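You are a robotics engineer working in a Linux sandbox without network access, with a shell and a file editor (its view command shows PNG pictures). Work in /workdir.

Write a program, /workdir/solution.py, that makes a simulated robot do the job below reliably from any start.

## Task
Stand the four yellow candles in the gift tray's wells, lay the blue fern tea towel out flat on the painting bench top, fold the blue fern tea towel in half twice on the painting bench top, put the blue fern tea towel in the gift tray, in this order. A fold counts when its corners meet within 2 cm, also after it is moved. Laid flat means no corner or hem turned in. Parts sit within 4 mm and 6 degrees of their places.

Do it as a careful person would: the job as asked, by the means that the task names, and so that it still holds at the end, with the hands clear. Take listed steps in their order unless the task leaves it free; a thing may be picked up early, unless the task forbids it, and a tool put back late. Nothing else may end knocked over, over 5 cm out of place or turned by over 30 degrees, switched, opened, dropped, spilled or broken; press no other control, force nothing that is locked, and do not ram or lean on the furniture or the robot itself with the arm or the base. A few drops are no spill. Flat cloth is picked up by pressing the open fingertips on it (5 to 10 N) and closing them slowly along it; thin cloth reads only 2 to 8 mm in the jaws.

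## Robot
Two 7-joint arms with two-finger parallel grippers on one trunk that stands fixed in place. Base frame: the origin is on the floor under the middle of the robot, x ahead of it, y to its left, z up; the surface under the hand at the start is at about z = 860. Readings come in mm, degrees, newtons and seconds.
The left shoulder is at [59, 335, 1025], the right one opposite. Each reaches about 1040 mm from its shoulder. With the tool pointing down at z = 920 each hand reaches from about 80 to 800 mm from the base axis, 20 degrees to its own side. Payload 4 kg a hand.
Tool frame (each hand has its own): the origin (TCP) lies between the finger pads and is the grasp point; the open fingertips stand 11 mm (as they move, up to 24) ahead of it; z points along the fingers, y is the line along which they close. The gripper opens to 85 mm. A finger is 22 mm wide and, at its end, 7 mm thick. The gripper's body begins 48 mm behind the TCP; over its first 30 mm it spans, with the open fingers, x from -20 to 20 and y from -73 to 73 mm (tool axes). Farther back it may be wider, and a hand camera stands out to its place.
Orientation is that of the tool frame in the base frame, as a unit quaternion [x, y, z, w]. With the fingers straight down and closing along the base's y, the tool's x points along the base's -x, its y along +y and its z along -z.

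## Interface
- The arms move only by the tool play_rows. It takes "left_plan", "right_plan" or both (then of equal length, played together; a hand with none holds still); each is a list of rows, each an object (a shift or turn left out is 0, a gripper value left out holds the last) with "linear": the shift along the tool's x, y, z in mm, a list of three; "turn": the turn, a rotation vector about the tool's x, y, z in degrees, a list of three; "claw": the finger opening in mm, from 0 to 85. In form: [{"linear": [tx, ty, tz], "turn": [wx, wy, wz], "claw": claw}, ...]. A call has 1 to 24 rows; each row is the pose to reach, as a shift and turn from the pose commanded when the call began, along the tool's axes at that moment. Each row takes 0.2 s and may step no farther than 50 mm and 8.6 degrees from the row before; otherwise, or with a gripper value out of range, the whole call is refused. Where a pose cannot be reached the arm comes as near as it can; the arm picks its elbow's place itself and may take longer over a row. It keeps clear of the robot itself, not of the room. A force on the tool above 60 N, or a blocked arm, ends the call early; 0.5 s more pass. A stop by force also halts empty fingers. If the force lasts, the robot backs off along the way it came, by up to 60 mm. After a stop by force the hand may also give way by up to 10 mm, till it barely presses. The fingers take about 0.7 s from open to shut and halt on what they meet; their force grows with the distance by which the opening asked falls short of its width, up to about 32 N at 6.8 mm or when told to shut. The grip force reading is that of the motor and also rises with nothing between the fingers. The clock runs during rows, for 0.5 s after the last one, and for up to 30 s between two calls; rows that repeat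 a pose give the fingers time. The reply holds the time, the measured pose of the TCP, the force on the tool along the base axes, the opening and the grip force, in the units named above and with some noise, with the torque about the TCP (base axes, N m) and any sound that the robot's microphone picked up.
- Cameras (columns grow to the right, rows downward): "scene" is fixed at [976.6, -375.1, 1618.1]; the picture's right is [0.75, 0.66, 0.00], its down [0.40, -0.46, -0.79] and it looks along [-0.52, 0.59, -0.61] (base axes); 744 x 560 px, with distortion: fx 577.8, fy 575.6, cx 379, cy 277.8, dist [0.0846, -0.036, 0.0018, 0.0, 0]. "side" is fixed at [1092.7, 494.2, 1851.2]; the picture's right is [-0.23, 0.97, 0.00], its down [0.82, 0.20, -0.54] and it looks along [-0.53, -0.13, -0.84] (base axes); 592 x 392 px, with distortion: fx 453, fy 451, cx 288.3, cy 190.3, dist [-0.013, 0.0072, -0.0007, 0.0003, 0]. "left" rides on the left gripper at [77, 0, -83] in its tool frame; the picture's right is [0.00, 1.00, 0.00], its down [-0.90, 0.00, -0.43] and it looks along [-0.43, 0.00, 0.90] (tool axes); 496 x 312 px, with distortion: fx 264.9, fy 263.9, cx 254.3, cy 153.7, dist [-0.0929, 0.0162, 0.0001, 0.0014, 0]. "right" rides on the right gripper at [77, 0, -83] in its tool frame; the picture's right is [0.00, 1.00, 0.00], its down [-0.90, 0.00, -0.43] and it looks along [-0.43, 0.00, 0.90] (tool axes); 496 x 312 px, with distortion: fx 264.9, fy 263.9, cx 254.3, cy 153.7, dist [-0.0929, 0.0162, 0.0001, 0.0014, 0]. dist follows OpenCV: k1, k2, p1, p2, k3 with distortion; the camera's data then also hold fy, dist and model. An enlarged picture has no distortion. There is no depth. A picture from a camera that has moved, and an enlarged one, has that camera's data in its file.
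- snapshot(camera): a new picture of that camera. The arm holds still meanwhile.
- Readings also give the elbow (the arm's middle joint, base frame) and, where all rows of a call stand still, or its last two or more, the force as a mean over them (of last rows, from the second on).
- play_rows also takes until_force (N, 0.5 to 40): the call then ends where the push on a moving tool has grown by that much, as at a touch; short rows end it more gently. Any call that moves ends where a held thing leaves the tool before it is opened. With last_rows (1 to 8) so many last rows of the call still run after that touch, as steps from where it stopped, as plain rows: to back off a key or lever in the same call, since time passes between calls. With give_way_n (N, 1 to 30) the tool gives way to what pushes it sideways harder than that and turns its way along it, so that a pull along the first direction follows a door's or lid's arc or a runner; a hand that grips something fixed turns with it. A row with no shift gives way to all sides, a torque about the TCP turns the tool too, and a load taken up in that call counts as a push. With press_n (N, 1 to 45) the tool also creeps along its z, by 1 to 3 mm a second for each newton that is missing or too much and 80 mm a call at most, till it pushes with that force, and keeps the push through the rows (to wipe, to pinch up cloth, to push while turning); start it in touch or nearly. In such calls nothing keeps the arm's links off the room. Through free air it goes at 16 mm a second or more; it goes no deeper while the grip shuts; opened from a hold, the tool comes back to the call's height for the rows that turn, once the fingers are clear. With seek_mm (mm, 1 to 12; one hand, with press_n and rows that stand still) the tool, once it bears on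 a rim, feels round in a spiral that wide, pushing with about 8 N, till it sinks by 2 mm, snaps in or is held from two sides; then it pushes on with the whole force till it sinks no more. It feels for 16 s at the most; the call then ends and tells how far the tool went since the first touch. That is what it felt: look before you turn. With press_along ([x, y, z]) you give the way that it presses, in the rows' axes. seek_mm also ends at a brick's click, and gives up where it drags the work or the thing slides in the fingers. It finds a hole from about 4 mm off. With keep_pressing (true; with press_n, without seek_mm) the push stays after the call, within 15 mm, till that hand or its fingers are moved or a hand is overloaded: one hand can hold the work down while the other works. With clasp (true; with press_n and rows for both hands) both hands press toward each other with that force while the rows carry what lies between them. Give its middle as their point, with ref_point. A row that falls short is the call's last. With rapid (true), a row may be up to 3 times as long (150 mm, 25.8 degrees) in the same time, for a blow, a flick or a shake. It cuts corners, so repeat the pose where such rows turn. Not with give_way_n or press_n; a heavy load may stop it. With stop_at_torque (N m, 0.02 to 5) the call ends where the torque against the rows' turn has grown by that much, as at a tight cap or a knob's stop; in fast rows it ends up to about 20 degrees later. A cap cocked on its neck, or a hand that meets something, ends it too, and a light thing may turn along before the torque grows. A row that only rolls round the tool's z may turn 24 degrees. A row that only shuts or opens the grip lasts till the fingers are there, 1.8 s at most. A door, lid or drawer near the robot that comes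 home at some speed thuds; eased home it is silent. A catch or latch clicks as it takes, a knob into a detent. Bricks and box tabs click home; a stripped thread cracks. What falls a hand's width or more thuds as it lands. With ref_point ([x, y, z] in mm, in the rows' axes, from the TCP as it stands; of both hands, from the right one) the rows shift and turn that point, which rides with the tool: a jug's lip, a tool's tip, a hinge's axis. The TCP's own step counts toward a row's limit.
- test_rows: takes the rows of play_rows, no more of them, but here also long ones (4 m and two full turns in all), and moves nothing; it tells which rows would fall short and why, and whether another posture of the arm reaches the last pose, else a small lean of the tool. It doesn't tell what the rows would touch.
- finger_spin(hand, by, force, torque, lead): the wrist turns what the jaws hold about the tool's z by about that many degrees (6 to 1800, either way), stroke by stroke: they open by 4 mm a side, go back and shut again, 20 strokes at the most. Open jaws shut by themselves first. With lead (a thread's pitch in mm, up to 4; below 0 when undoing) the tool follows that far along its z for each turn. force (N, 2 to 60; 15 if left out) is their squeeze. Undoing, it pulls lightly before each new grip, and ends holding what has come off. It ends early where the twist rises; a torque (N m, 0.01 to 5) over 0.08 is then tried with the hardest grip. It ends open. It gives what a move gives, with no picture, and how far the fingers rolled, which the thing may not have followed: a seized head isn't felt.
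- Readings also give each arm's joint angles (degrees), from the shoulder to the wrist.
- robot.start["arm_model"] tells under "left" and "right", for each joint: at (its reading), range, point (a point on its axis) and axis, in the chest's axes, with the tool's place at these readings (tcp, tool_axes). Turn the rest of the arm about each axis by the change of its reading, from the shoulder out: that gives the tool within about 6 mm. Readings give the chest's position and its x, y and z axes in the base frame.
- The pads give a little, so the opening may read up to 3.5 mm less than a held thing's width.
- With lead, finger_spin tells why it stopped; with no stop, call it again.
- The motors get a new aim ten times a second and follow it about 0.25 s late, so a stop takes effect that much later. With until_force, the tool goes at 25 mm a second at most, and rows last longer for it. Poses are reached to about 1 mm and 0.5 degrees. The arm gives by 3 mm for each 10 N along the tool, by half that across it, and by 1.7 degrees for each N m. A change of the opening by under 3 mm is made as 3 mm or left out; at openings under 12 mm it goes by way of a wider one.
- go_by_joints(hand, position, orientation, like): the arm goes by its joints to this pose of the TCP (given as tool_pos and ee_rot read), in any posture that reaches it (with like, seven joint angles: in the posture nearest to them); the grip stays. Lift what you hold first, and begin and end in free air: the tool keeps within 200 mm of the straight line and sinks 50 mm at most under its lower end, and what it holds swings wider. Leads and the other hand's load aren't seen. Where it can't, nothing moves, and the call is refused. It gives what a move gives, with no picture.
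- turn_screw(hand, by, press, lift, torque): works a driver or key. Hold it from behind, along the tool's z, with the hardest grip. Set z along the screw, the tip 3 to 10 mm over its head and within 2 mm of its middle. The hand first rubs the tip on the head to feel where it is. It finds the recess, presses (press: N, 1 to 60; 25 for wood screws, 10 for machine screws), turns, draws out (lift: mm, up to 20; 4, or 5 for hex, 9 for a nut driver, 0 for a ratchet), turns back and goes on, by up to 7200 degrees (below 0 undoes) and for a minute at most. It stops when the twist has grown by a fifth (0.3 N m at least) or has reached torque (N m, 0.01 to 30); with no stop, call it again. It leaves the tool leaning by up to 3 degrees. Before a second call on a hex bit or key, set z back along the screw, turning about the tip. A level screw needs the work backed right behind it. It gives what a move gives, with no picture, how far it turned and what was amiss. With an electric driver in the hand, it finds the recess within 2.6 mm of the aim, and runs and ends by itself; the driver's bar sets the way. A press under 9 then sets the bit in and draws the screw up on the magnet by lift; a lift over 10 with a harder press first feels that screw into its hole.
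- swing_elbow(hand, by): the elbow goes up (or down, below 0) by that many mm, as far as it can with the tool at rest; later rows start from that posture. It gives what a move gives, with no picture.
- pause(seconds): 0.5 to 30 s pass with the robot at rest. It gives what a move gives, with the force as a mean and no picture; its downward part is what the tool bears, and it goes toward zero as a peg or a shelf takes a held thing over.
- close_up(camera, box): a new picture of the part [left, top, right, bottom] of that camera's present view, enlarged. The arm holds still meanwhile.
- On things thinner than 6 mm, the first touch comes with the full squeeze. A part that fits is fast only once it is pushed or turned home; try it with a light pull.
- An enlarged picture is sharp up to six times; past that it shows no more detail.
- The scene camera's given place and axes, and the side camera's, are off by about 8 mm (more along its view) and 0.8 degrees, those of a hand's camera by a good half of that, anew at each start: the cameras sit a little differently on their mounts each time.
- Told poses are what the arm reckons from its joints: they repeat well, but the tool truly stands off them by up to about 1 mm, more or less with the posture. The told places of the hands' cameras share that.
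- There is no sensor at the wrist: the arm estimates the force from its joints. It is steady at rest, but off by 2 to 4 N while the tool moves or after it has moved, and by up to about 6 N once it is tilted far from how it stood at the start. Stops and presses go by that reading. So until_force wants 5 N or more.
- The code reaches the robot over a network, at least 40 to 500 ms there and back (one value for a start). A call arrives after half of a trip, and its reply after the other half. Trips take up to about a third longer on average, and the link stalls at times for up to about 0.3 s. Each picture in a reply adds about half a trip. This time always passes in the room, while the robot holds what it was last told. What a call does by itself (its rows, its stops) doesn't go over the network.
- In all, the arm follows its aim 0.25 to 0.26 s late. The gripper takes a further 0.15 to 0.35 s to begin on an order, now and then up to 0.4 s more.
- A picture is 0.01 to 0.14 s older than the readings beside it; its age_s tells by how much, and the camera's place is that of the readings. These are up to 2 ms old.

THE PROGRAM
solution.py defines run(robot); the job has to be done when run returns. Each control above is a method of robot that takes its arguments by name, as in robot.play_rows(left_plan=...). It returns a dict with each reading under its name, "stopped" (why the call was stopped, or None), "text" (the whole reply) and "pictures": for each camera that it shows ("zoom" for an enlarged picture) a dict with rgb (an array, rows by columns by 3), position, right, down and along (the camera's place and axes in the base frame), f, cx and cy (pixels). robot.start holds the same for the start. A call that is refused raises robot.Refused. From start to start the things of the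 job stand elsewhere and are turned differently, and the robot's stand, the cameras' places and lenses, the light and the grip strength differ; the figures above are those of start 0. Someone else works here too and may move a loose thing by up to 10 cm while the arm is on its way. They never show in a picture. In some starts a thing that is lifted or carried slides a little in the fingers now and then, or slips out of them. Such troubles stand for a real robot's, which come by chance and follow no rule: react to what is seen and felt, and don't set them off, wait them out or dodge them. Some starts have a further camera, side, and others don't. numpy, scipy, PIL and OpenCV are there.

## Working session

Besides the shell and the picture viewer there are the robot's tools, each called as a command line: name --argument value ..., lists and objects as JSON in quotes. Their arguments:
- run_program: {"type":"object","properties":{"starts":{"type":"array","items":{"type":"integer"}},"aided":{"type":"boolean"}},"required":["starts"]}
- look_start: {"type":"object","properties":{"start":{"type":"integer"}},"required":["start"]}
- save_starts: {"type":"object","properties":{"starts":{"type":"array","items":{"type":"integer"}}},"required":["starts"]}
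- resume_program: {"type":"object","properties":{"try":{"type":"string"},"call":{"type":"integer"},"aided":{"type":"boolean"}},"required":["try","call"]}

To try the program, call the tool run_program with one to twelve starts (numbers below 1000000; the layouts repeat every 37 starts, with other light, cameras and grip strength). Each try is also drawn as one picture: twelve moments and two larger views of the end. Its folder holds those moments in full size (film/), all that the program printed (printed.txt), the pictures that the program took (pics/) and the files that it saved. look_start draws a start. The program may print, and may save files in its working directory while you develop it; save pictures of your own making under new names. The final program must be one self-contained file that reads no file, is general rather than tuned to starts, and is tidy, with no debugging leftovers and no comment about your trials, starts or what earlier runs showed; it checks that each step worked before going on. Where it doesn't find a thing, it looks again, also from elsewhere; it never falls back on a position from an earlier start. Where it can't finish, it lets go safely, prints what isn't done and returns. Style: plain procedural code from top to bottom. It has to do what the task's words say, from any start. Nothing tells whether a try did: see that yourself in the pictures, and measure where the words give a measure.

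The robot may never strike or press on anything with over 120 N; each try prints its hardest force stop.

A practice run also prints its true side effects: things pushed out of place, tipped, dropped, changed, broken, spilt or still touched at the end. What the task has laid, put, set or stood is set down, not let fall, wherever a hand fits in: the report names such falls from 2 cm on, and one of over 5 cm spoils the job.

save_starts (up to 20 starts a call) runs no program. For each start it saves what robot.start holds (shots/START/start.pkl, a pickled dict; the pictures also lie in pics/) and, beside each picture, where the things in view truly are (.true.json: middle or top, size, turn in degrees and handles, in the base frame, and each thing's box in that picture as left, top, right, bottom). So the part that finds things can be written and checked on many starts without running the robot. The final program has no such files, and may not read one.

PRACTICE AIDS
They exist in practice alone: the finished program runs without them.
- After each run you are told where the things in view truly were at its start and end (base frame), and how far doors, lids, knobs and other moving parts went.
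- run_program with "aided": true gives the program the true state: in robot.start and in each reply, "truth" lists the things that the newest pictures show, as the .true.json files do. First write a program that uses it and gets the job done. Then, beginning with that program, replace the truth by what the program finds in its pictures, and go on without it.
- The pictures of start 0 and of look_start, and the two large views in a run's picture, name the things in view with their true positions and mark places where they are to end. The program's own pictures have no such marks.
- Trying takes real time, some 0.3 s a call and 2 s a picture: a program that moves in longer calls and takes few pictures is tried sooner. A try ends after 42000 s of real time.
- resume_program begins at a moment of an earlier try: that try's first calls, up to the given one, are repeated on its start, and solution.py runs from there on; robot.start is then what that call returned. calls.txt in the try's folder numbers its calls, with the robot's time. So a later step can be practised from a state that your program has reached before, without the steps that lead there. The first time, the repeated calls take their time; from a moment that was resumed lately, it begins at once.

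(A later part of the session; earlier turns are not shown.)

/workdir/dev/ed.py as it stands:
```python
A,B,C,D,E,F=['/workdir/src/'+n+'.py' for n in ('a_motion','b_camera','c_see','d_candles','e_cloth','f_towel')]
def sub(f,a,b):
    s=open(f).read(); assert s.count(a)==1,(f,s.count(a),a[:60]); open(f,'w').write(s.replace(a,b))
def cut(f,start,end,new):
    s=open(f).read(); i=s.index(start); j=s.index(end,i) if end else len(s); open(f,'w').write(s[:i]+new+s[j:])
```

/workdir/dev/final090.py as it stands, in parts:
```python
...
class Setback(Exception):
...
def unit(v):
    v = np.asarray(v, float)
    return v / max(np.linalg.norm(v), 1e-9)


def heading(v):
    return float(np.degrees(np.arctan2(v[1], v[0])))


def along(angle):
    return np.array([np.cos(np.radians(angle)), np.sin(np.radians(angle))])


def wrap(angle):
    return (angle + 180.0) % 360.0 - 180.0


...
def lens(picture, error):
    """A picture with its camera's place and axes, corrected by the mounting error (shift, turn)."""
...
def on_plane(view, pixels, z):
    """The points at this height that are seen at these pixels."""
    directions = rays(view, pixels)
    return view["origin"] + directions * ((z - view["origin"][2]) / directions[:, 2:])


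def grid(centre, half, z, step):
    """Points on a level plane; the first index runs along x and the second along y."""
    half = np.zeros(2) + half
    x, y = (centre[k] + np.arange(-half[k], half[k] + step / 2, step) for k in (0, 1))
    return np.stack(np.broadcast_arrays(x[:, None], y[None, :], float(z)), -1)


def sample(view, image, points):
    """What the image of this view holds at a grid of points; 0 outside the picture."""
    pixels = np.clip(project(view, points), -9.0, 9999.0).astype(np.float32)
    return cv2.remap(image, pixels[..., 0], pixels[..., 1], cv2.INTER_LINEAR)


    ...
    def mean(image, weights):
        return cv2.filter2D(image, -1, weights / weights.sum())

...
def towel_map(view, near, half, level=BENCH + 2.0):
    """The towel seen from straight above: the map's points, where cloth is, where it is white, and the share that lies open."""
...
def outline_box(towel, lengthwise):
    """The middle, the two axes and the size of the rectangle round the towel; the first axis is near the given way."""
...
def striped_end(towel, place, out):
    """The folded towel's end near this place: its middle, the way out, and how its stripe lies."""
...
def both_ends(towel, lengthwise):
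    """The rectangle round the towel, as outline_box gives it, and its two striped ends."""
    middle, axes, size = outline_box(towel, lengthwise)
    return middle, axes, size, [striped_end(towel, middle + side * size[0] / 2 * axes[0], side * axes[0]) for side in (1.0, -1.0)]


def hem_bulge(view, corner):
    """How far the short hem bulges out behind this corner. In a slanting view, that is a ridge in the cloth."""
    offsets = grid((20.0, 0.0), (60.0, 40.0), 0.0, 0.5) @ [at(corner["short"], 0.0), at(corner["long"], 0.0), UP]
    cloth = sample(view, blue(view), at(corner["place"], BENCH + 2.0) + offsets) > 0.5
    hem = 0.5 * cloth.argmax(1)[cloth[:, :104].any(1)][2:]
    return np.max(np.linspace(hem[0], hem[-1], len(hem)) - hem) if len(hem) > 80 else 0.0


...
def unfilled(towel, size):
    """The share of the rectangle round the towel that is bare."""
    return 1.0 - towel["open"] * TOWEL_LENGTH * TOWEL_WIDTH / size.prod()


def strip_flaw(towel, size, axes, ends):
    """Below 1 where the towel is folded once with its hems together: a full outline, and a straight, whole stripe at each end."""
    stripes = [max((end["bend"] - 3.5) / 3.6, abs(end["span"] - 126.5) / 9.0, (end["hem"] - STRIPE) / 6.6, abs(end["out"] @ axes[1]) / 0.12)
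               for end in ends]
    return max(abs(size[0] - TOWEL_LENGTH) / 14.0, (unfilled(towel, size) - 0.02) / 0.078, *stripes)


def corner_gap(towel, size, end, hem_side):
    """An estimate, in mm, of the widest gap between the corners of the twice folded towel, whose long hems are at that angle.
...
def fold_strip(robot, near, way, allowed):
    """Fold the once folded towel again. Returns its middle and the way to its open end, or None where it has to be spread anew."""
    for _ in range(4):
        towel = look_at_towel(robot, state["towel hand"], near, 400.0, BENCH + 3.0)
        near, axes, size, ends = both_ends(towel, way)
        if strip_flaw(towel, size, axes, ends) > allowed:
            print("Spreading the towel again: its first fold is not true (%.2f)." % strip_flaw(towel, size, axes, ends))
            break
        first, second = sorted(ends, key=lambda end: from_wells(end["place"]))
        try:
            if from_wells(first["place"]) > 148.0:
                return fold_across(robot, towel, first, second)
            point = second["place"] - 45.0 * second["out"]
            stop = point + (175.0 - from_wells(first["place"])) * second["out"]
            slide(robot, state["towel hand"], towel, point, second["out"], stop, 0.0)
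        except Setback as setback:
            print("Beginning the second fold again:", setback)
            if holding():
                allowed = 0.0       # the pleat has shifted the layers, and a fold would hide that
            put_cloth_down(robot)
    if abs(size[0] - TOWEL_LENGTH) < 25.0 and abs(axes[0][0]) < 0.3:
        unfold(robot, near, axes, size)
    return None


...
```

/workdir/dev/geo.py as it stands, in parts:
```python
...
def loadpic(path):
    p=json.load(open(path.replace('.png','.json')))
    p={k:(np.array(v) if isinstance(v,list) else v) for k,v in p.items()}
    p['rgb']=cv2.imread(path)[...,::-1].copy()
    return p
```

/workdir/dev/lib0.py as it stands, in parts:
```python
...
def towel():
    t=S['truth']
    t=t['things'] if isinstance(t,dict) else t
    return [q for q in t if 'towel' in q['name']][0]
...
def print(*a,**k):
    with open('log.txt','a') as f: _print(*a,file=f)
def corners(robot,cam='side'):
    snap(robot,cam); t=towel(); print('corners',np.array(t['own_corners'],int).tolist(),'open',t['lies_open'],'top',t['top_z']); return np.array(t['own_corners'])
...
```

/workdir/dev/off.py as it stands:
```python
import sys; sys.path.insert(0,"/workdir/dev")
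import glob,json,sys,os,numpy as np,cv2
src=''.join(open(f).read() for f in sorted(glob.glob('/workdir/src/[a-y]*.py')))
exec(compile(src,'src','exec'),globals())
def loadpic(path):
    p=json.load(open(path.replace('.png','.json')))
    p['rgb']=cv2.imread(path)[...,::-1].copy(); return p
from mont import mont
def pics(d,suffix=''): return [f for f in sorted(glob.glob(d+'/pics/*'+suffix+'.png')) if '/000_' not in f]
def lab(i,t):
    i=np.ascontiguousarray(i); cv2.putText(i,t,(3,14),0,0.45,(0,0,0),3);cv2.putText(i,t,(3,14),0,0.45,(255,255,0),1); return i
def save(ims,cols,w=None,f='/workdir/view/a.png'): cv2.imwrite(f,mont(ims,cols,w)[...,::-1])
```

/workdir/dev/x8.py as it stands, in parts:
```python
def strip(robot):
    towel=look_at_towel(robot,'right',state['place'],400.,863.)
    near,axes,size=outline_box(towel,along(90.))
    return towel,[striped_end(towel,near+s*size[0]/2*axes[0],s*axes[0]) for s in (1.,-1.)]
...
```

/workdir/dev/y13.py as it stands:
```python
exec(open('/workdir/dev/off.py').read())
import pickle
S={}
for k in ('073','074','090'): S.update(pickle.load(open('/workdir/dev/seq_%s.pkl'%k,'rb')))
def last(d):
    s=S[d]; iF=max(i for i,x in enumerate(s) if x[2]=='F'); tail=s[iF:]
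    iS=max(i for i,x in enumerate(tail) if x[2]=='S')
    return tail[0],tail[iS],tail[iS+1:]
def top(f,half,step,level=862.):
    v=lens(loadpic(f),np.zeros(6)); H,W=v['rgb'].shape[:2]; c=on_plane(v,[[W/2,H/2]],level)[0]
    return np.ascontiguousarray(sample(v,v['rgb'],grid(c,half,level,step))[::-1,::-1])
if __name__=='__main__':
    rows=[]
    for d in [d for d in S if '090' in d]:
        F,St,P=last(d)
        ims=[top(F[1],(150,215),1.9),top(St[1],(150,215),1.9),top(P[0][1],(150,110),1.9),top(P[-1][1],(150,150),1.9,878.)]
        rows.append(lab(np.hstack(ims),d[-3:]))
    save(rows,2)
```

View /workdir/view/a.png

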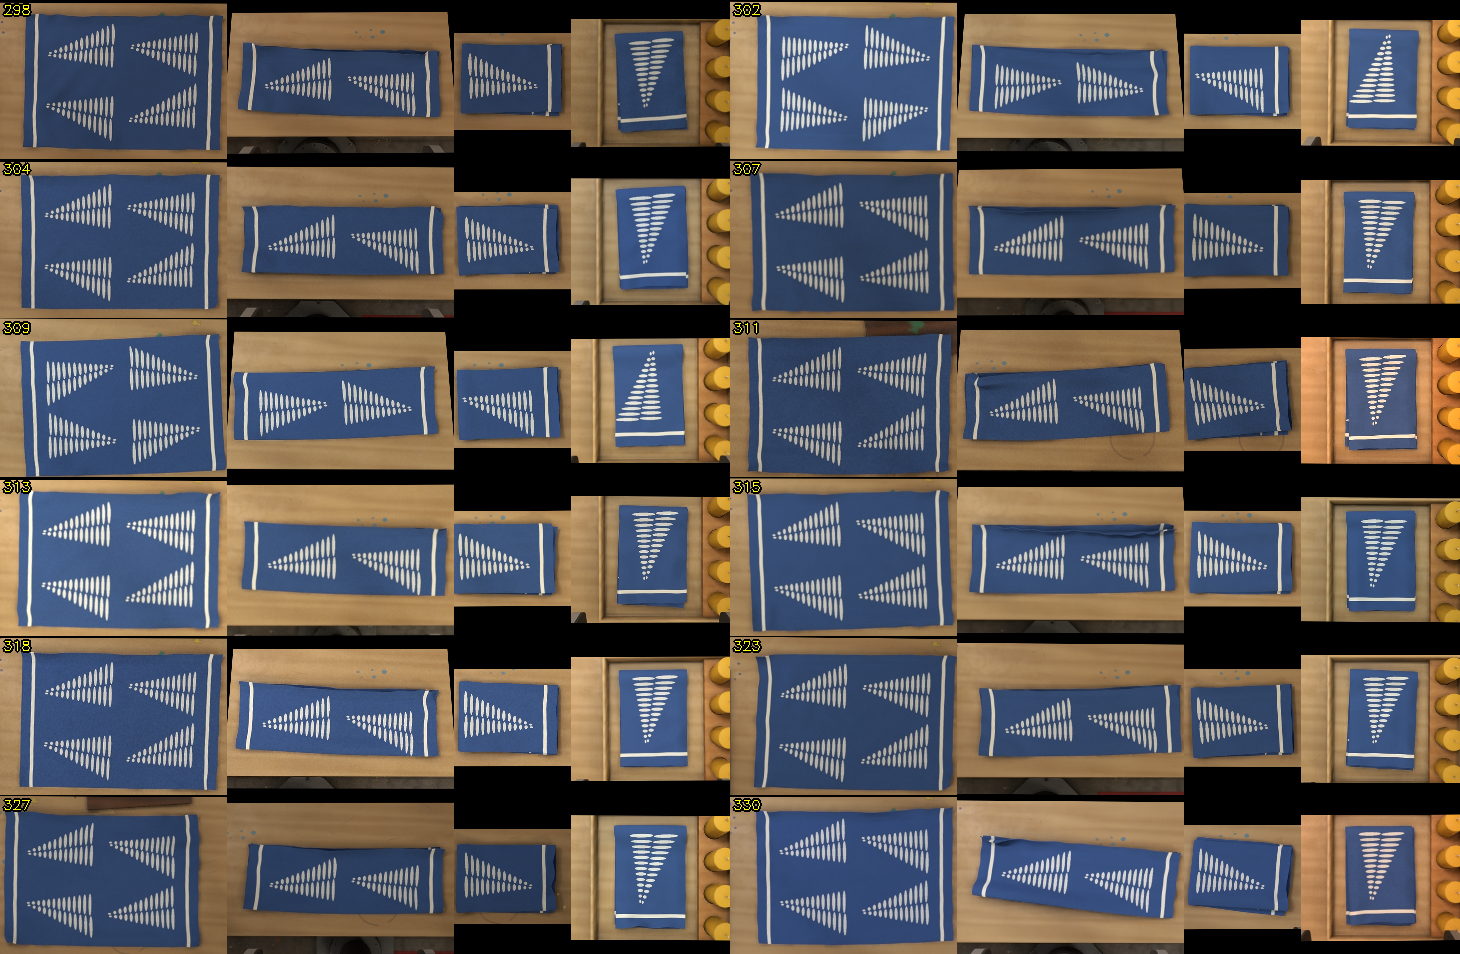

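```bash
cd /workdir && cat > /tmp/t.py <<'EOF'
exec(open('/workdir/dev/y13.py').read().split("if __name__")[0])
rows=[]
for d in ['runs/090_start304','runs/073_start223']+[d for d in S if '090' in d and '304' not in d]:
    F,St,P=last(d)
    v=lens(loadpic(St[1]),np.zeros(6)); H,W=v['rgb'].shape[:2]; c=on_plane(v,[[W/2,H/2]],863.)[0]
    m=towel_map(v,c[:2],(200,260),863.); mid,ax,size=outline_box(m,along(90.))
    ims=[]
    for s in (1,-1):
        cor=mid+s*(size[0]/2-25)*ax[0]+(size[1]/2-25)*ax[1]
        ims.append(np.ascontiguousarray(sample(v,v['rgb'],grid(cor,(45,45),863.,.45))[::-1,::-1]))
    r=[p for p in P if p[2]=='r']
    o=cv2.resize(loadpic(r[0][1])['rgb'],(320,ims[0].shape[0])) if r else np.zeros((ims[0].shape[0],320,3),np.uint8)
    rows.append(lab(np.hstack(ims+[o]),d[-3:]))
save(rows,2)
EOF
python3 /tmp/t.py
```

```text
(no output)
```

View /workdir/view/a.png

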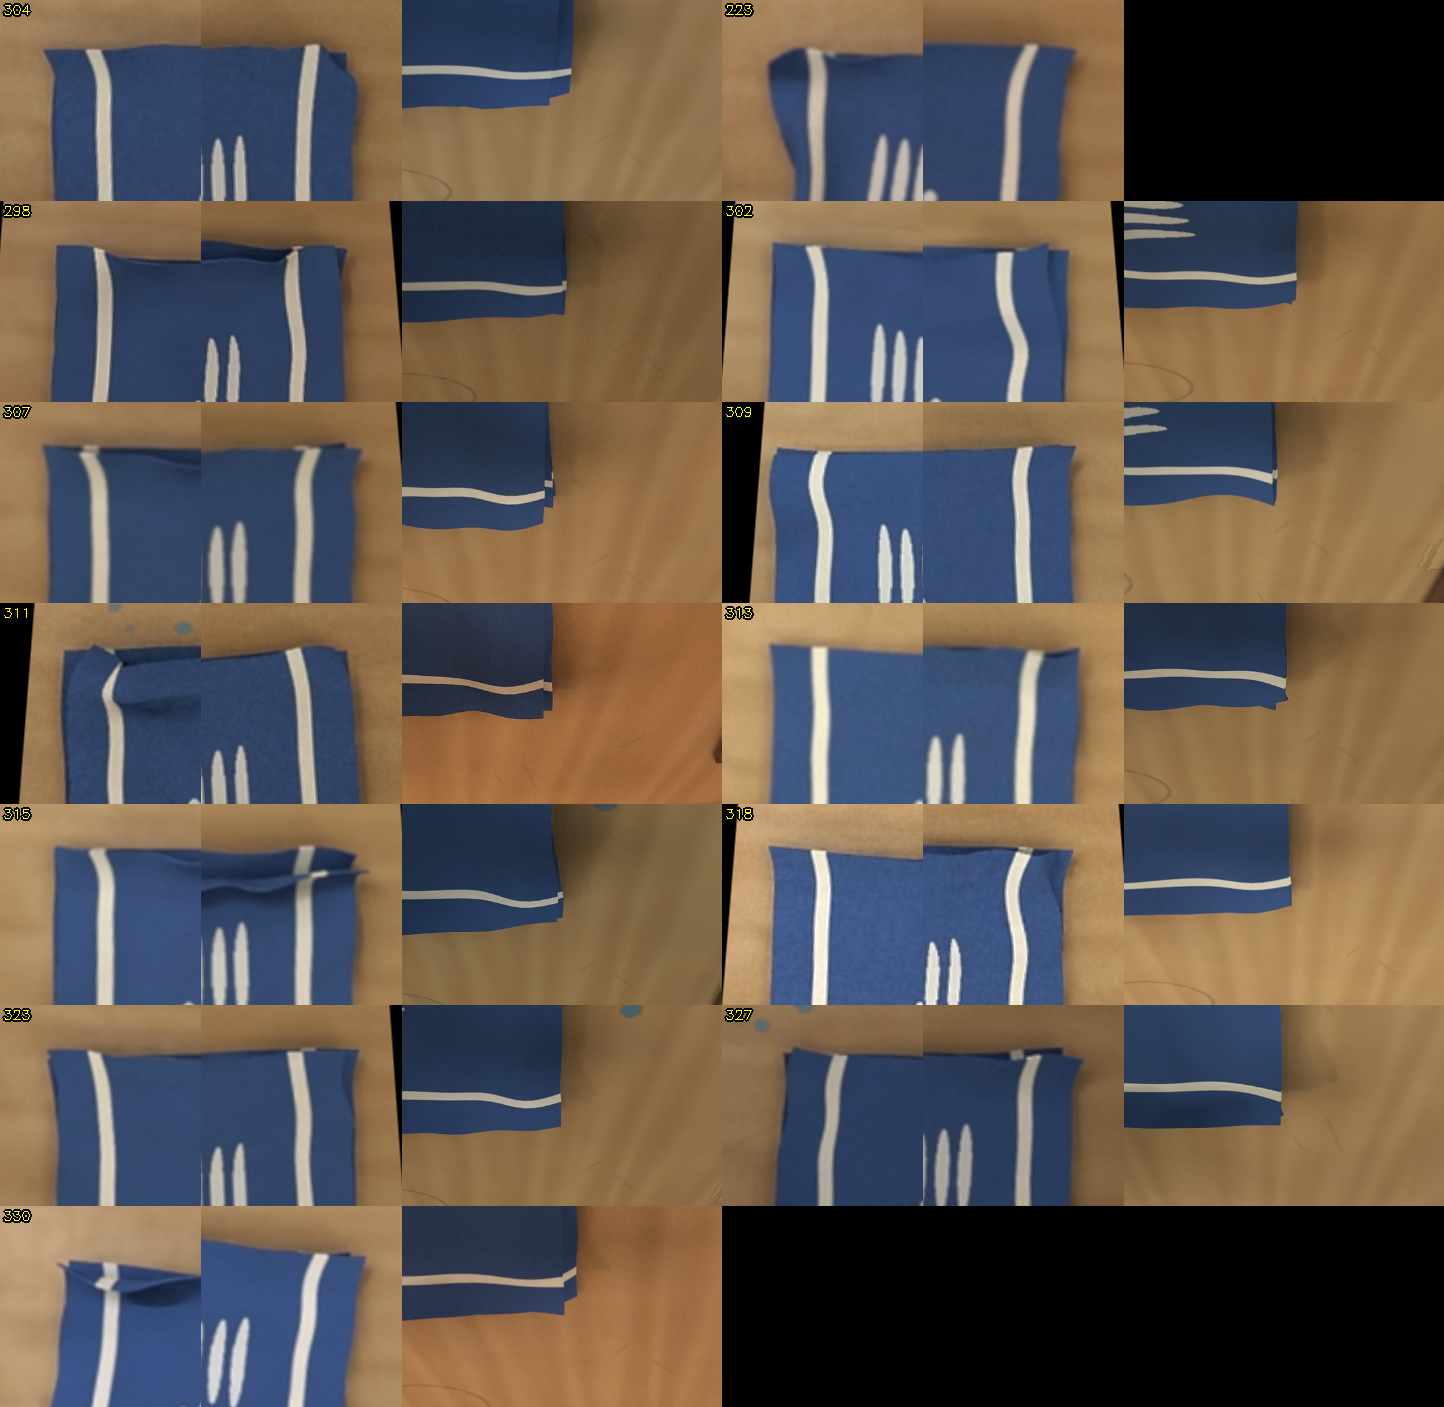

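```bash
cd /workdir && cat > dev/y14.py <<'EOF'
exec(open('/workdir/dev/y13.py').read().split("if __name__")[0])
from multiprocessing import Pool
def blunt(towel,end,side):
    cloth=(towel['points'][towel['cloth']]-end['place'])@np.array([end['out'],side]).T
    cloth=cloth[cloth[:,0]>-40.]; cloth=cloth[cloth[:,1]>cloth[:,1].max()-40.]
    return (cloth.max(0).sum()-cloth.sum(1).max())/np.sqrt(2)
def one(job):
    d,i,scale=job; s=S[d]; f=s[i][1]
    err=np.zeros(6); err[2]=470*(1-1/scale)
    v=lens(loadpic(f),err); H,W=v['rgb'].shape[:2]; c=on_plane(v,[[W/2,H/2]],863.)[0]
    m=towel_map(v,c[:2],(200,260),863.); mid,ax,size,ends=both_ends(m,along(90.))
    out=[]
    for k,e in enumerate(ends):
        side=along(heading(e['out'])+(-90 if k==0 else 90)); cor=e['place']-22*e['out']+42*side
        im=np.ascontiguousarray(sample(v,v['rgb'],grid(cor,(36,36),863.,.6))[::-1,::-1])
        out.append(dict(d=d,f=f,k=k,b=blunt(m,e,side),flaw=strip_flaw(m,size,ax,ends),im=im,last=not any(x[2]=='F' for x in s[i:]),after=''.join(x[2] for x in s[i+1:i+5]),cor=cor,out=e['out'],side=side,err=err))
    return out
jobs=[]
for d,s in S.items():
    for i in range(2,len(s)):
        if s[i][2]=='S' and s[i-1][2]=='r' and s[i-2][2]=='F':
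            v=lens(loadpic(s[i-2][1]),np.zeros(6)); H,W=v['rgb'].shape[:2]; c=on_plane(v,[[W/2,H/2]],862.)[0]
            jobs.append((d,i,np.sqrt(towel_map(v,c[:2],(200,280))['open'])))
if __name__=='__main__':
    R=sum(Pool(6).map(one,jobs),[]); pickle.dump(R,open('/workdir/dev/corners.pkl','wb'))
    ok=[r for r in R if r['flaw']<1.3]; print(len(R),len(ok)); ok.sort(key=lambda r:-r['b'])
    print(np.percentile([r['b'] for r in ok],[50,75,90,95,99]).round(1))
    save([lab(r['im'].copy(),'%s %.1f%s'%(r['d'][-3:],r['b'],'*'*r['last'])) for r in ok[:132]],12)
EOF
python3 dev/y14.py
```

```text
236 214
[ 2.4  3.9  5.4  8.3 11.6]
```

View /workdir/view/a.png

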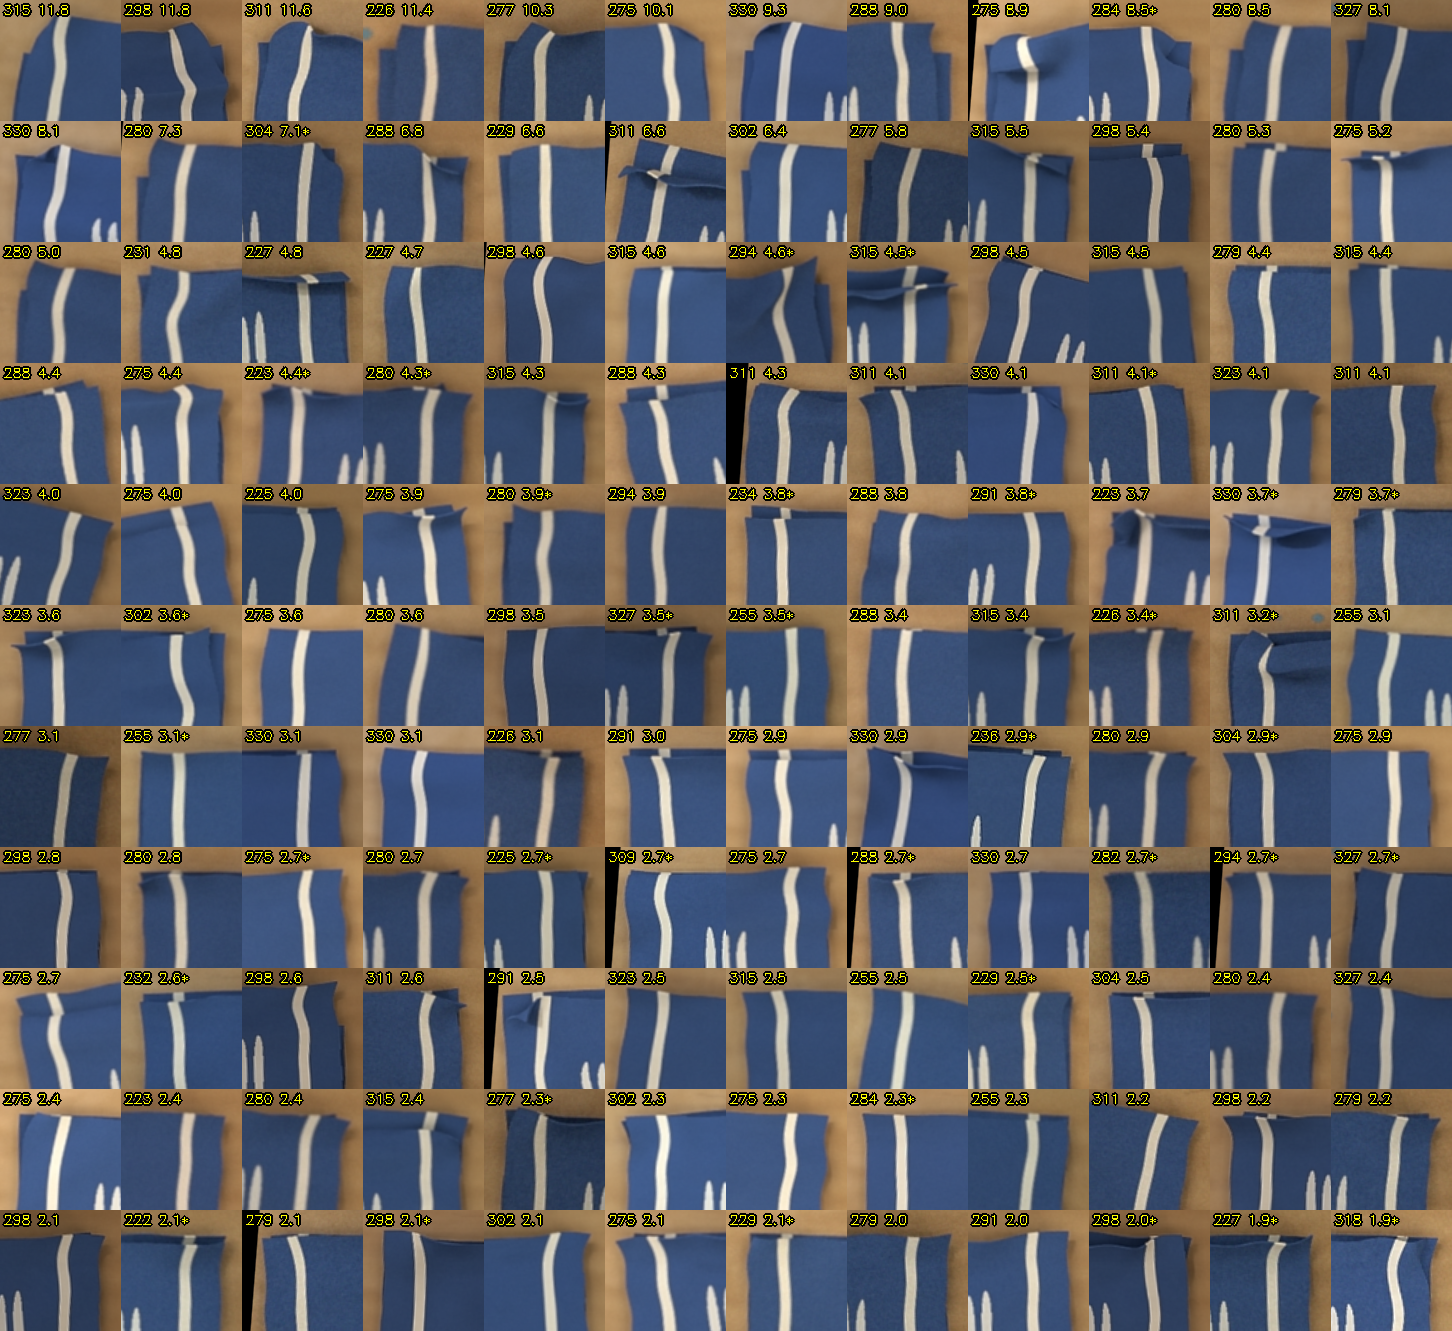

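```bash
cd /workdir && cat > dev/y15.py <<'EOF'
exec(open('/workdir/dev/y14.py').read().split("if __name__=='__main__':\n    R=")[0])
def pk(job):
    d,i,scale=job; s=S[d]; j=i
    while j<len(s) and s[j][2]=='S' and j-i<3: j+=1
    if j>=len(s) or s[j][2]!='P': return None
    err=np.zeros(6); err[2]=470*(1-1/scale)
    v=lens(loadpic(s[j-1][1]),err); H,W=v['rgb'].shape[:2]; c=on_plane(v,[[W/2,H/2]],863.)[0]
    m=towel_map(v,c[:2],(200,260),863.); smid,sax,ssize,ends=both_ends(m,along(90.))
    b=[blunt(m,e,along(heading(e['out'])+t)) for e,t in zip(ends,(-90,90))]
    v=lens(loadpic(s[j][1]),err); H,W=v['rgb'].shape[:2]; c=on_plane(v,[[W/2,H/2]],865.)[0]
    m=towel_map(v,c[:2],(150,150),865.); mid,ax,size=outline_box(m,along(-90.)); end=striped_end(m,mid+size[0]/2*ax[0],ax[0])
    axes=np.array([end['out'],along(heading(end['out'])+90.)])
    white,cloth=((m['points'][m[k]]-end['place'])@axes.T for k in ('white','cloth'))
    fern=white[(white[:,0]<-42)&(np.abs(white[:,1])<56)]; hems=cloth[cloth[:,0]>-30,1]
    if not len(fern): return None
    u,a=fern.mean(0); g=corner_gap(m,size,end,90.)
    txt='%s %4s g%5.1f fern%+5.1f size %.0f %.0f hem %.0f bend %.1f span %.0f unf %.3f skew %+.1f | strip %.0f %.0f blunt %.1f %.1f %s'%(d[5:8]+d[-3:],s[j][1].split('/')[-1].split('_')[0],g,np.percentile(hems,99.5)-a-(64 if u<-113 else 70.5),*size,end['hem'],end['bend'],end['span'],unfilled(m,size),wrap(heading(end['out'])-heading(ax[0])),*ssize,*b,'*'*(not any(x[2]=='F' for x in s[j:])))
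    return g,txt,lab(np.ascontiguousarray(sample(v,v['rgb'],grid(mid,(80,110),865.,1.))[::-1,::-1]),d[-3:]+' %.1f'%g),d
if __name__=='__main__':
    R=sorted([r for r in Pool(6).map(pk,jobs) if r],key=lambda r:r[0])
    for r in R: print(r[1])
    save([r[2] for r in R if r[0]>15.5][:42],7)
EOF
python3 dev/y15.py
```

```text
073231  370 g  9.7 fern -0.3 size 188 131 hem 23 bend 3.7 span 129 unf 0.012 skew +0.8 | strip 379 127 blunt 0.9 0.8 *
090309  293 g  9.8 fern +1.9 size 188 130 hem 24 bend 3.7 span 129 unf 0.018 skew +0.4 | strip 380 130 blunt 2.7 1.5 *
073229  560 g 10.0 fern -1.6 size 190 130 hem 22 bend 3.9 span 129 unf 0.010 skew +1.1 | strip 383 130 blunt 2.1 2.5 *
074288  813 g 10.2 fern +0.7 size 190 130 hem 23 bend 3.8 span 129 unf 0.018 skew +0.4 | strip 379 128 blunt 2.7 1.1 *
090315 1579 g 10.2 fern +2.4 size 189 132 hem 22 bend 3.7 span 130 unf 0.023 skew -0.0 | strip 383 128 blunt 1.3 4.5 *
073248  239 g 10.4 fern -1.2 size 188 131 hem 25 bend 4.0 span 129 unf 0.015 skew +1.2 | strip 380 129 blunt 1.9 0.5 *
090318  298 g 10.5 fern -1.7 size 186 132 hem 24 bend 3.9 span 129 unf 0.019 skew +1.5 | strip 381 129 blunt 1.0 1.9 *
073232  206 g 10.5 fern -1.6 size 190 130 hem 24 bend 3.8 span 128 unf 0.024 skew +0.7 | strip 384 130 blunt 2.6 0.7 *
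073229  247 g 10.8 fern +1.6 size 190 129 hem 23 bend 4.6 span 128 unf 0.016 skew -0.0 | strip 385 131 blunt 6.6 0.9 
074279  753 g 10.8 fern -1.2 size 188 130 hem 26 bend 3.8 span 129 unf 0.013 skew +1.5 | strip 381 129 blunt 3.7 1.3 *
074282  251 g 11.1 fern +0.1 size 191 131 hem 23 bend 4.0 span 128 unf 0.017 skew +0.8 | strip 385 129 blunt 2.7 1.6 *
073234  215 g 11.1 fern +0.0 size 191 131 hem 24 bend 3.6 span 130 unf 0.015 skew +0.6 | strip 386 131 blunt 3.8 1.8 *
090302  803 g 11.2 fern +2.3 size 190 132 hem 24 bend 4.1 span 131 unf 0.007 skew +0.2 | strip 381 131 blunt 0.3 3.6 *
074283  317 g 11.3 fern -0.8 size 190 131 hem 26 bend 3.9 span 128 unf 0.018 skew +1.4 | strip 386 127 blunt 1.0 1.0 *
074291  510 g 11.3 fern +4.4 size 189 129 hem 24 bend 4.5 span 125 unf 0.013 skew -0.8 | strip 384 128 blunt 0.2 3.8 *
074287  253 g 11.6 fern +2.1 size 191 130 hem 25 bend 3.6 span 126 unf 0.026 skew +0.2 | strip 379 129 blunt 1.4 0.3 *
073226  334 g 11.9 fern +0.2 size 189 132 hem 26 bend 4.3 span 128 unf 0.020 skew +0.2 | strip 382 129 blunt 1.4 3.4 *
090323  663 g 12.1 fern +1.2 size 191 132 hem 25 bend 3.9 span 131 unf 0.012 skew +0.7 | strip 383 130 blunt 1.0 1.7 *
073255  974 g 12.2 fern +3.0 size 191 130 hem 25 bend 4.5 span 126 unf 0.012 skew +0.1 | strip 390 129 blunt 3.1 3.5 *
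074284  215 g 12.7 fern -3.1 size 191 128 hem 24 bend 4.8 span 123 unf 0.029 skew +1.9 | strip 386 129 blunt 2.3 8.5 *
090327  741 g 12.8 fern +0.6 size 192 131 hem 22 bend 4.5 span 131 unf 0.009 skew +0.1 | strip 385 132 blunt 2.7 3.5 *
073222  250 g 12.9 fern -1.1 size 192 132 hem 25 bend 4.4 span 130 unf 0.030 skew +1.7 | strip 383 129 blunt 1.3 2.1 *
090307  472 g 13.5 fern +2.4 size 194 131 hem 22 bend 4.0 span 128 unf 0.033 skew -0.2 | strip 380 129 blunt 1.0 1.8 *
073227  677 g 14.2 fern -0.3 size 191 132 hem 28 bend 3.5 span 128 unf 0.020 skew +0.3 | strip 384 129 blunt 1.7 2.4 *
073223  456 g 14.6 fern -0.1 size 190 133 hem 27 bend 5.0 span 129 unf 0.039 skew +1.8 | strip 380 128 blunt 5.8 1.3 *
073225  525 g 14.7 fern -1.4 size 193 134 hem 26 bend 4.0 span 129 unf 0.028 skew +1.6 | strip 389 129 blunt 1.8 2.7 *
090304  482 g 14.9 fern +5.1 size 192 131 hem 25 bend 5.3 span 130 unf 0.012 skew -0.3 | strip 384 131 blunt 2.9 7.1 *
090313  445 g 15.0 fern -0.5 size 193 134 hem 25 bend 3.8 span 133 unf 0.037 skew +2.1 | strip 380 129 blunt 0.5 1.9 *
090298 1782 g 15.3 fern +2.1 size 191 135 hem 22 bend 4.8 span 134 unf 0.029 skew +0.6 | strip 384 131 blunt 2.1 2.0 *
074277  744 g 15.3 fern +9.4 size 192 132 hem 24 bend 4.4 span 130 unf 0.023 skew -0.7 | strip 391 130 blunt 10.3 1.5 
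074294  485 g 15.4 fern -2.1 size 194 132 hem 25 bend 4.7 span 129 unf 0.056 skew +3.1 | strip 390 131 blunt 2.7 4.6 *
073236  211 g 15.9 fern -2.7 size 192 136 hem 25 bend 3.8 span 131 unf 0.034 skew +2.3 | strip 386 131 blunt 1.3 2.9 *
074277  947 g 16.5 fern +1.5 size 192 136 hem 25 bend 3.7 span 134 unf 0.042 skew +1.6 | strip 386 132 blunt 2.3 1.8 *
090327  254 g 17.0 fern +6.1 size 193 129 hem 25 bend 5.9 span 127 unf 0.031 skew -2.1 | strip 385 129 blunt 8.1 0.8 
090311 1021 g 17.6 fern +4.1 size 191 135 hem 24 bend 5.4 span 135 unf 0.030 skew -0.3 | strip 382 131 blunt 3.2 4.1 *
090330 1371 g 17.9 fern +3.6 size 192 135 hem 25 bend 5.6 span 134 unf 0.028 skew +1.6 | strip 388 129 blunt 3.7 0.8 *
074277  298 g 18.0 fern +1.4 size 191 131 hem 24 bend 7.4 span 128 unf 0.022 skew +0.8 | strip 385 129 blunt 1.9 0.1 
090327  573 g 18.3 fern+11.7 size 193 130 hem 25 bend 5.4 span 128 unf 0.024 skew -1.3 | strip 388 130 blunt 1.8 1.9 
074280 1725 g 18.4 fern +9.7 size 195 131 hem 25 bend 5.1 span 128 unf 0.024 skew -1.2 | strip 390 129 blunt 3.9 4.3 *
074275 1492 g 18.5 fern -0.1 size 192 137 hem 24 bend 4.7 span 134 unf 0.057 skew +2.1 | strip 390 133 blunt 1.0 2.7 *
090330  745 g 18.5 fern+12.7 size 191 134 hem 24 bend 4.7 span 134 unf 0.035 skew -1.4 | strip 387 132 blunt 9.3 1.6 
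090315  753 g 19.4 fern -4.4 size 197 135 hem 25 bend 3.8 span 127 unf 0.029 skew +2.8 | strip 381 131 blunt 1.7 1.7 
073225  385 g 20.0 fern +0.9 size 194 136 hem 24 bend 6.0 span 134 unf 0.038 skew +2.2 | strip 386 129 blunt 1.3 4.0 
074291  263 g 20.0 fern -0.9 size 196 135 hem 27 bend 4.6 span 127 unf 0.073 skew +0.3 | strip 386 133 blunt 2.5 0.9 
090298 1629 g 20.1 fern +1.5 size 192 137 hem 24 bend 6.5 span 133 unf 0.045 skew +2.2 | strip 382 129 blunt 0.9 2.1 
074275  767 g 20.1 fern +2.8 size 195 136 hem 24 bend 5.2 span 134 unf 0.050 skew +1.1 | strip 388 131 blunt 1.7 10.1 
074280  989 g 20.3 fern+12.5 size 193 136 hem 23 bend 4.4 span 134 unf 0.037 skew -2.1 | strip 384 132 blunt 5.0 2.9 
090327  407 g 20.6 fern+14.6 size 194 132 hem 24 bend 5.6 span 130 unf 0.017 skew -2.0 | strip 386 132 blunt 2.4 1.4 
090315 1307 g 20.8 fern -2.0 size 197 135 hem 24 bend 5.3 span 134 unf 0.051 skew +2.2 | strip 384 131 blunt 1.9 2.4 
090330 1291 g 21.6 fern -2.3 size 194 135 hem 23 bend 7.3 span 134 unf 0.040 skew +1.9 | strip 383 129 blunt 2.9 0.6 
090311  538 g 21.7 fern +3.4 size 196 135 hem 25 bend 5.7 span 135 unf 0.023 skew +1.8 | strip 388 134 blunt 4.3 2.6 
074288  360 g 22.9 fern +9.9 size 191 134 hem 27 bend 7.5 span 133 unf 0.037 skew +0.0 | strip 390 127 blunt 3.8 6.8 
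074280 1561 g 23.2 fern +6.3 size 195 133 hem 21 bend 8.1 span 125 unf 0.045 skew -2.5 | strip 385 128 blunt 2.8 2.7 
090323  319 g 23.3 fern+12.4 size 197 135 hem 26 bend 5.1 span 131 unf 0.067 skew +1.6 | strip 390 135 blunt 2.5 4.0 
090330  928 g 23.3 fern +6.5 size 193 137 hem 25 bend 6.1 span 137 unf 0.048 skew -0.3 | strip 390 131 blunt 8.1 1.8 
090315  912 g 23.5 fern -5.1 size 199 136 hem 25 bend 3.7 span 128 unf 0.055 skew +2.7 | strip 385 129 blunt 1.9 1.3 
090330 1083 g 23.7 fern +6.8 size 192 138 hem 27 bend 7.0 span 134 unf 0.046 skew +0.2 | strip 385 133 blunt 1.0 4.1 
074280  892 g 24.0 fern+18.2 size 191 136 hem 23 bend 4.9 span 135 unf 0.029 skew -2.1 | strip 385 132 blunt 7.3 1.7 
074275  366 g 24.1 fern+12.8 size 195 134 hem 23 bend 7.1 span 133 unf 0.049 skew +1.8 | strip 392 131 blunt 3.6 2.7 
090298 1207 g 24.3 fern +2.7 size 192 140 hem 22 bend 6.4 span 135 unf 0.068 skew +1.6 | strip 384 131 blunt 2.2 2.8 
090298  993 g 24.3 fern +1.5 size 196 136 hem 23 bend 7.6 span 134 unf 0.050 skew +2.2 | strip 388 134 blunt 1.7 5.4 
073255  301 g 25.2 fern -2.9 size 196 140 hem 25 bend 3.6 span 126 unf 0.083 skew +3.7 | strip 381 128 blunt 2.5 0.7 
074275 1388 g 27.4 fern -7.4 size 200 131 hem 26 bend 6.5 span 119 unf 0.038 skew +1.7 | strip 382 129 blunt 2.4 2.3 
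073223  258 g 27.4 fern +5.8 size 194 135 hem 16 bend 6.6 span 116 unf 0.073 skew -1.0 | strip 390 130 blunt 3.7 2.4 
090298  694 g 31.1 fern +3.7 size 194 141 hem 24 bend 8.9 span 136 unf 0.068 skew +0.9 | strip 383 132 blunt 4.5 1.0 
074277  619 g 31.9 fern+12.1 size 194 140 hem 23 bend 8.3 span 140 unf 0.055 skew -1.7 | strip 388 130 blunt 5.8 3.1 
090298 1402 g 32.6 fern+24.7 size 194 139 hem 23 bend 5.8 span 138 unf 0.041 skew +0.5 | strip 383 141 blunt 5.7 8.3 
090315 1424 g 36.5 fern+26.3 size 193 142 hem 25 bend 6.9 span 137 unf 0.046 skew -1.7 | strip 390 138 blunt 11.8 5.5 
090298 1476 g 36.5 fern+25.0 size 191 143 hem 23 bend 4.7 span 142 unf 0.041 skew +1.6 | strip 379 136 blunt 4.6 11.8 
073255  478 g 37.6 fern -2.5 size 208 129 hem 33 bend 3.9 span 125 unf 0.060 skew +1.4 | strip 383 128 blunt 2.3 2.0 
073231  268 g 38.5 fern -1.8 size 192 132 hem 26 bend 13.2 span 127 unf 0.083 skew +0.4 | strip 384 127 blunt 4.8 1.3 
074280 1400 g 41.0 fern+27.5 size 193 145 hem 23 bend 4.4 span 143 unf 0.065 skew -1.2 | strip 385 138 blunt 9.1 7.8 
090302  363 g 41.5 fern+15.4 size 196 144 hem 24 bend 8.9 span 144 unf 0.071 skew -1.2 | strip 389 135 blunt 6.4 2.1 
```

View /workdir/view/a.png

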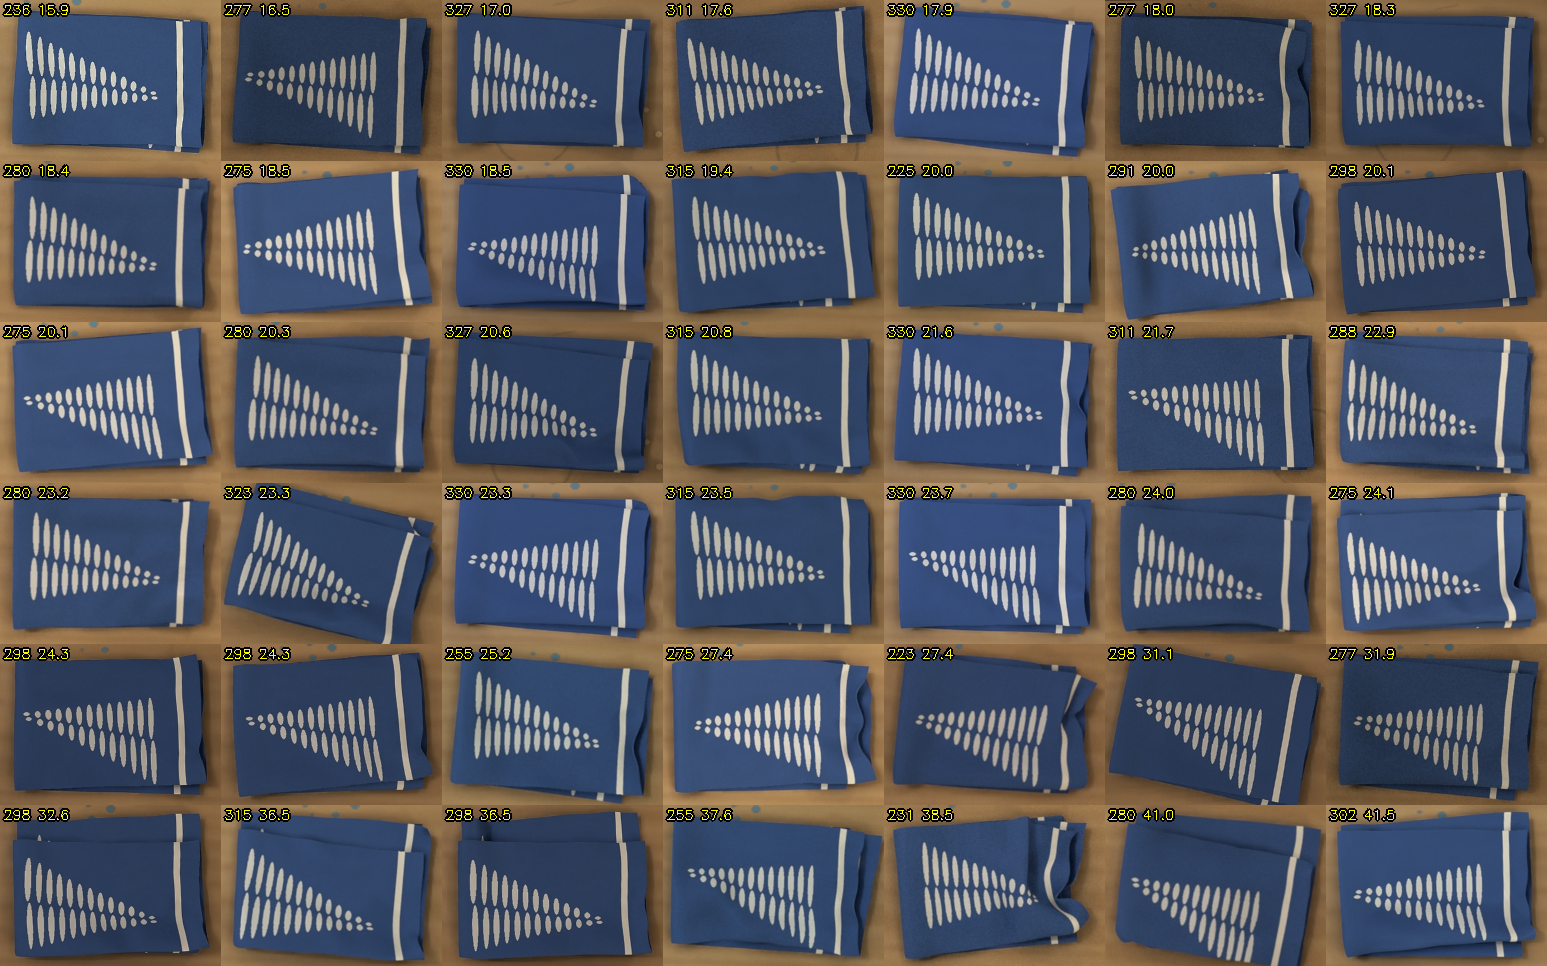

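```bash
cd /workdir && for d in runs/090_*; do python3 - "$d" <<'EOF'
import sys,glob,os,time
d=sys.argv[1]; m=[os.path.getmtime(f) for f in glob.glob(d+'/pics/*.png')]; t=float(open(d+'/calls.txt').read().strip().split('\n')[-1].split()[1])
print(d[-3:],time.strftime('%H:%M',time.gmtime(min(m))),time.strftime('%H:%M',time.gmtime(max(m))),t,round((max(m)-min(m))/t,2))
EOF
done; nproc
cat > /tmp/e.py <<'EOF'
exec(open('/workdir/dev/ed.py').read())
sub(E,'''def hem_bulge(view, corner):''','''def bluntness(towel, out, side):
    """How much of its tip the outline's corner between these two ways lacks, as where a layer is turned under."""
    cloth = towel["points"][towel["cloth"]] @ np.array([out, unit(side - (side @ out) * out)]).T
    for axis in (0, 1):
        cloth = cloth[cloth[:, axis] > cloth[:, axis].max() - 40.0]
    return (cloth.max(0).sum() - cloth.sum(1).max()) / np.sqrt(2.0)


def hem_bulge(view, corner):''')
sub(F,'''    """Below 1 where the towel is folded once with its hems together: a full outline, and a straight, whole stripe at each end."""
''','''    """Below 1 where the towel is folded once with its hems together: a full outline, sharp corners, and straight, whole stripes."""
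    corners = [(bluntness(towel, end["out"], axes[1]) - 2.5) / 2.7 for end in ends]
''')
sub(F,"(unfilled(towel, size) - 0.02) / 0.078, *stripes)","(unfilled(towel, size) - 0.02) / 0.078, *corners, *stripes)")
sub(F,'''            print("Spreading the towel again: its first fold is not true (%.2f)." % strip_flaw(towel, size, axes, ends))
''','''            print("Spreading the towel again: its hems do not lie together.")
''')
EOF
python3 /tmp/e.py
cat > /tmp/t.py <<'EOF'
exec(open('/workdir/dev/y14.py').read().split("if __name__=='__main__':\n    R=")[0])
def st(job):
    d,i,scale=job; s=S[d]; j=i
    while j<len(s) and s[j][2]=='S' and j-i<3: j+=1
    err=np.zeros(6); err[2]=470*(1-1/scale); out=[]
    for f in {s[i][1],s[j-1][1]} if j<len(s) and s[j][2]=='P' else {s[i][1]}:
        v=lens(loadpic(f),err); H,W=v['rgb'].shape[:2]; c=on_plane(v,[[W/2,H/2]],863.)[0]
        m=towel_map(v,c[:2],(200,260),863.); mid,ax,size,ends=both_ends(m,along(90.))
        out.append(max(bluntness(m,e['out'],ax[1]) for e in ends))
    return d[-3:],max(out),not any(x[2]=='F' for x in s[j:])
def crash(f):
    v=lens(loadpic(f),np.zeros(6)); H,W=v['rgb'].shape[:2]; c=on_plane(v,[[W/2,H/2]],863.)[0]
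    m=towel_map(v,c[:2],(200,260),863.); mid,ax,size,ends=both_ends(m,along(90.)); return strip_flaw(m,size,ax,ends)
if __name__=='__main__':
    P=Pool(8); R=P.map(st,jobs)
    print('kept  ',sorted([(round(float(b),1),d) for d,b,l in R if l])[::-1][:8])
    print('others',len([1 for d,b,l in R if not l]),'over 5.2:',len([1 for d,b,l in R if not l and b>5.2]))
    X=P.map(crash,[x[1] for d,s in S.items() if '090' in d for x in s if x[2] not in 'rFS']); print(len(X),np.isfinite(X).all(),min(X))
EOF
python3 /tmp/t.py
```

```text
298 00:00 00:00 4087.2 0.0
302 00:00 00:00 1873.6 0.0
304 00:00 00:00 1142.7 0.0
307 00:00 00:00 977.8 0.0
309 00:00 00:00 643.8 0.0
311 00:00 00:00 2304.8 0.0
313 00:00 00:00 1008.5 0.0
315 00:00 00:00 3697.3 0.0
318 00:00 00:00 687.4 0.0
323 00:00 00:00 1622.8 0.0
327 00:00 00:00 1943.1 0.0
330 00:00 00:00 3093.6 0.0
2
kept   [(8.5, '284'), (7.1, '304'), (5.8, '223'), (4.6, '294'), (4.5, '315'), (4.3, '280'), (4.1, '311'), (3.8, '291')]
others 83 over 5.2: 27
360 True 2.023294059437717
```

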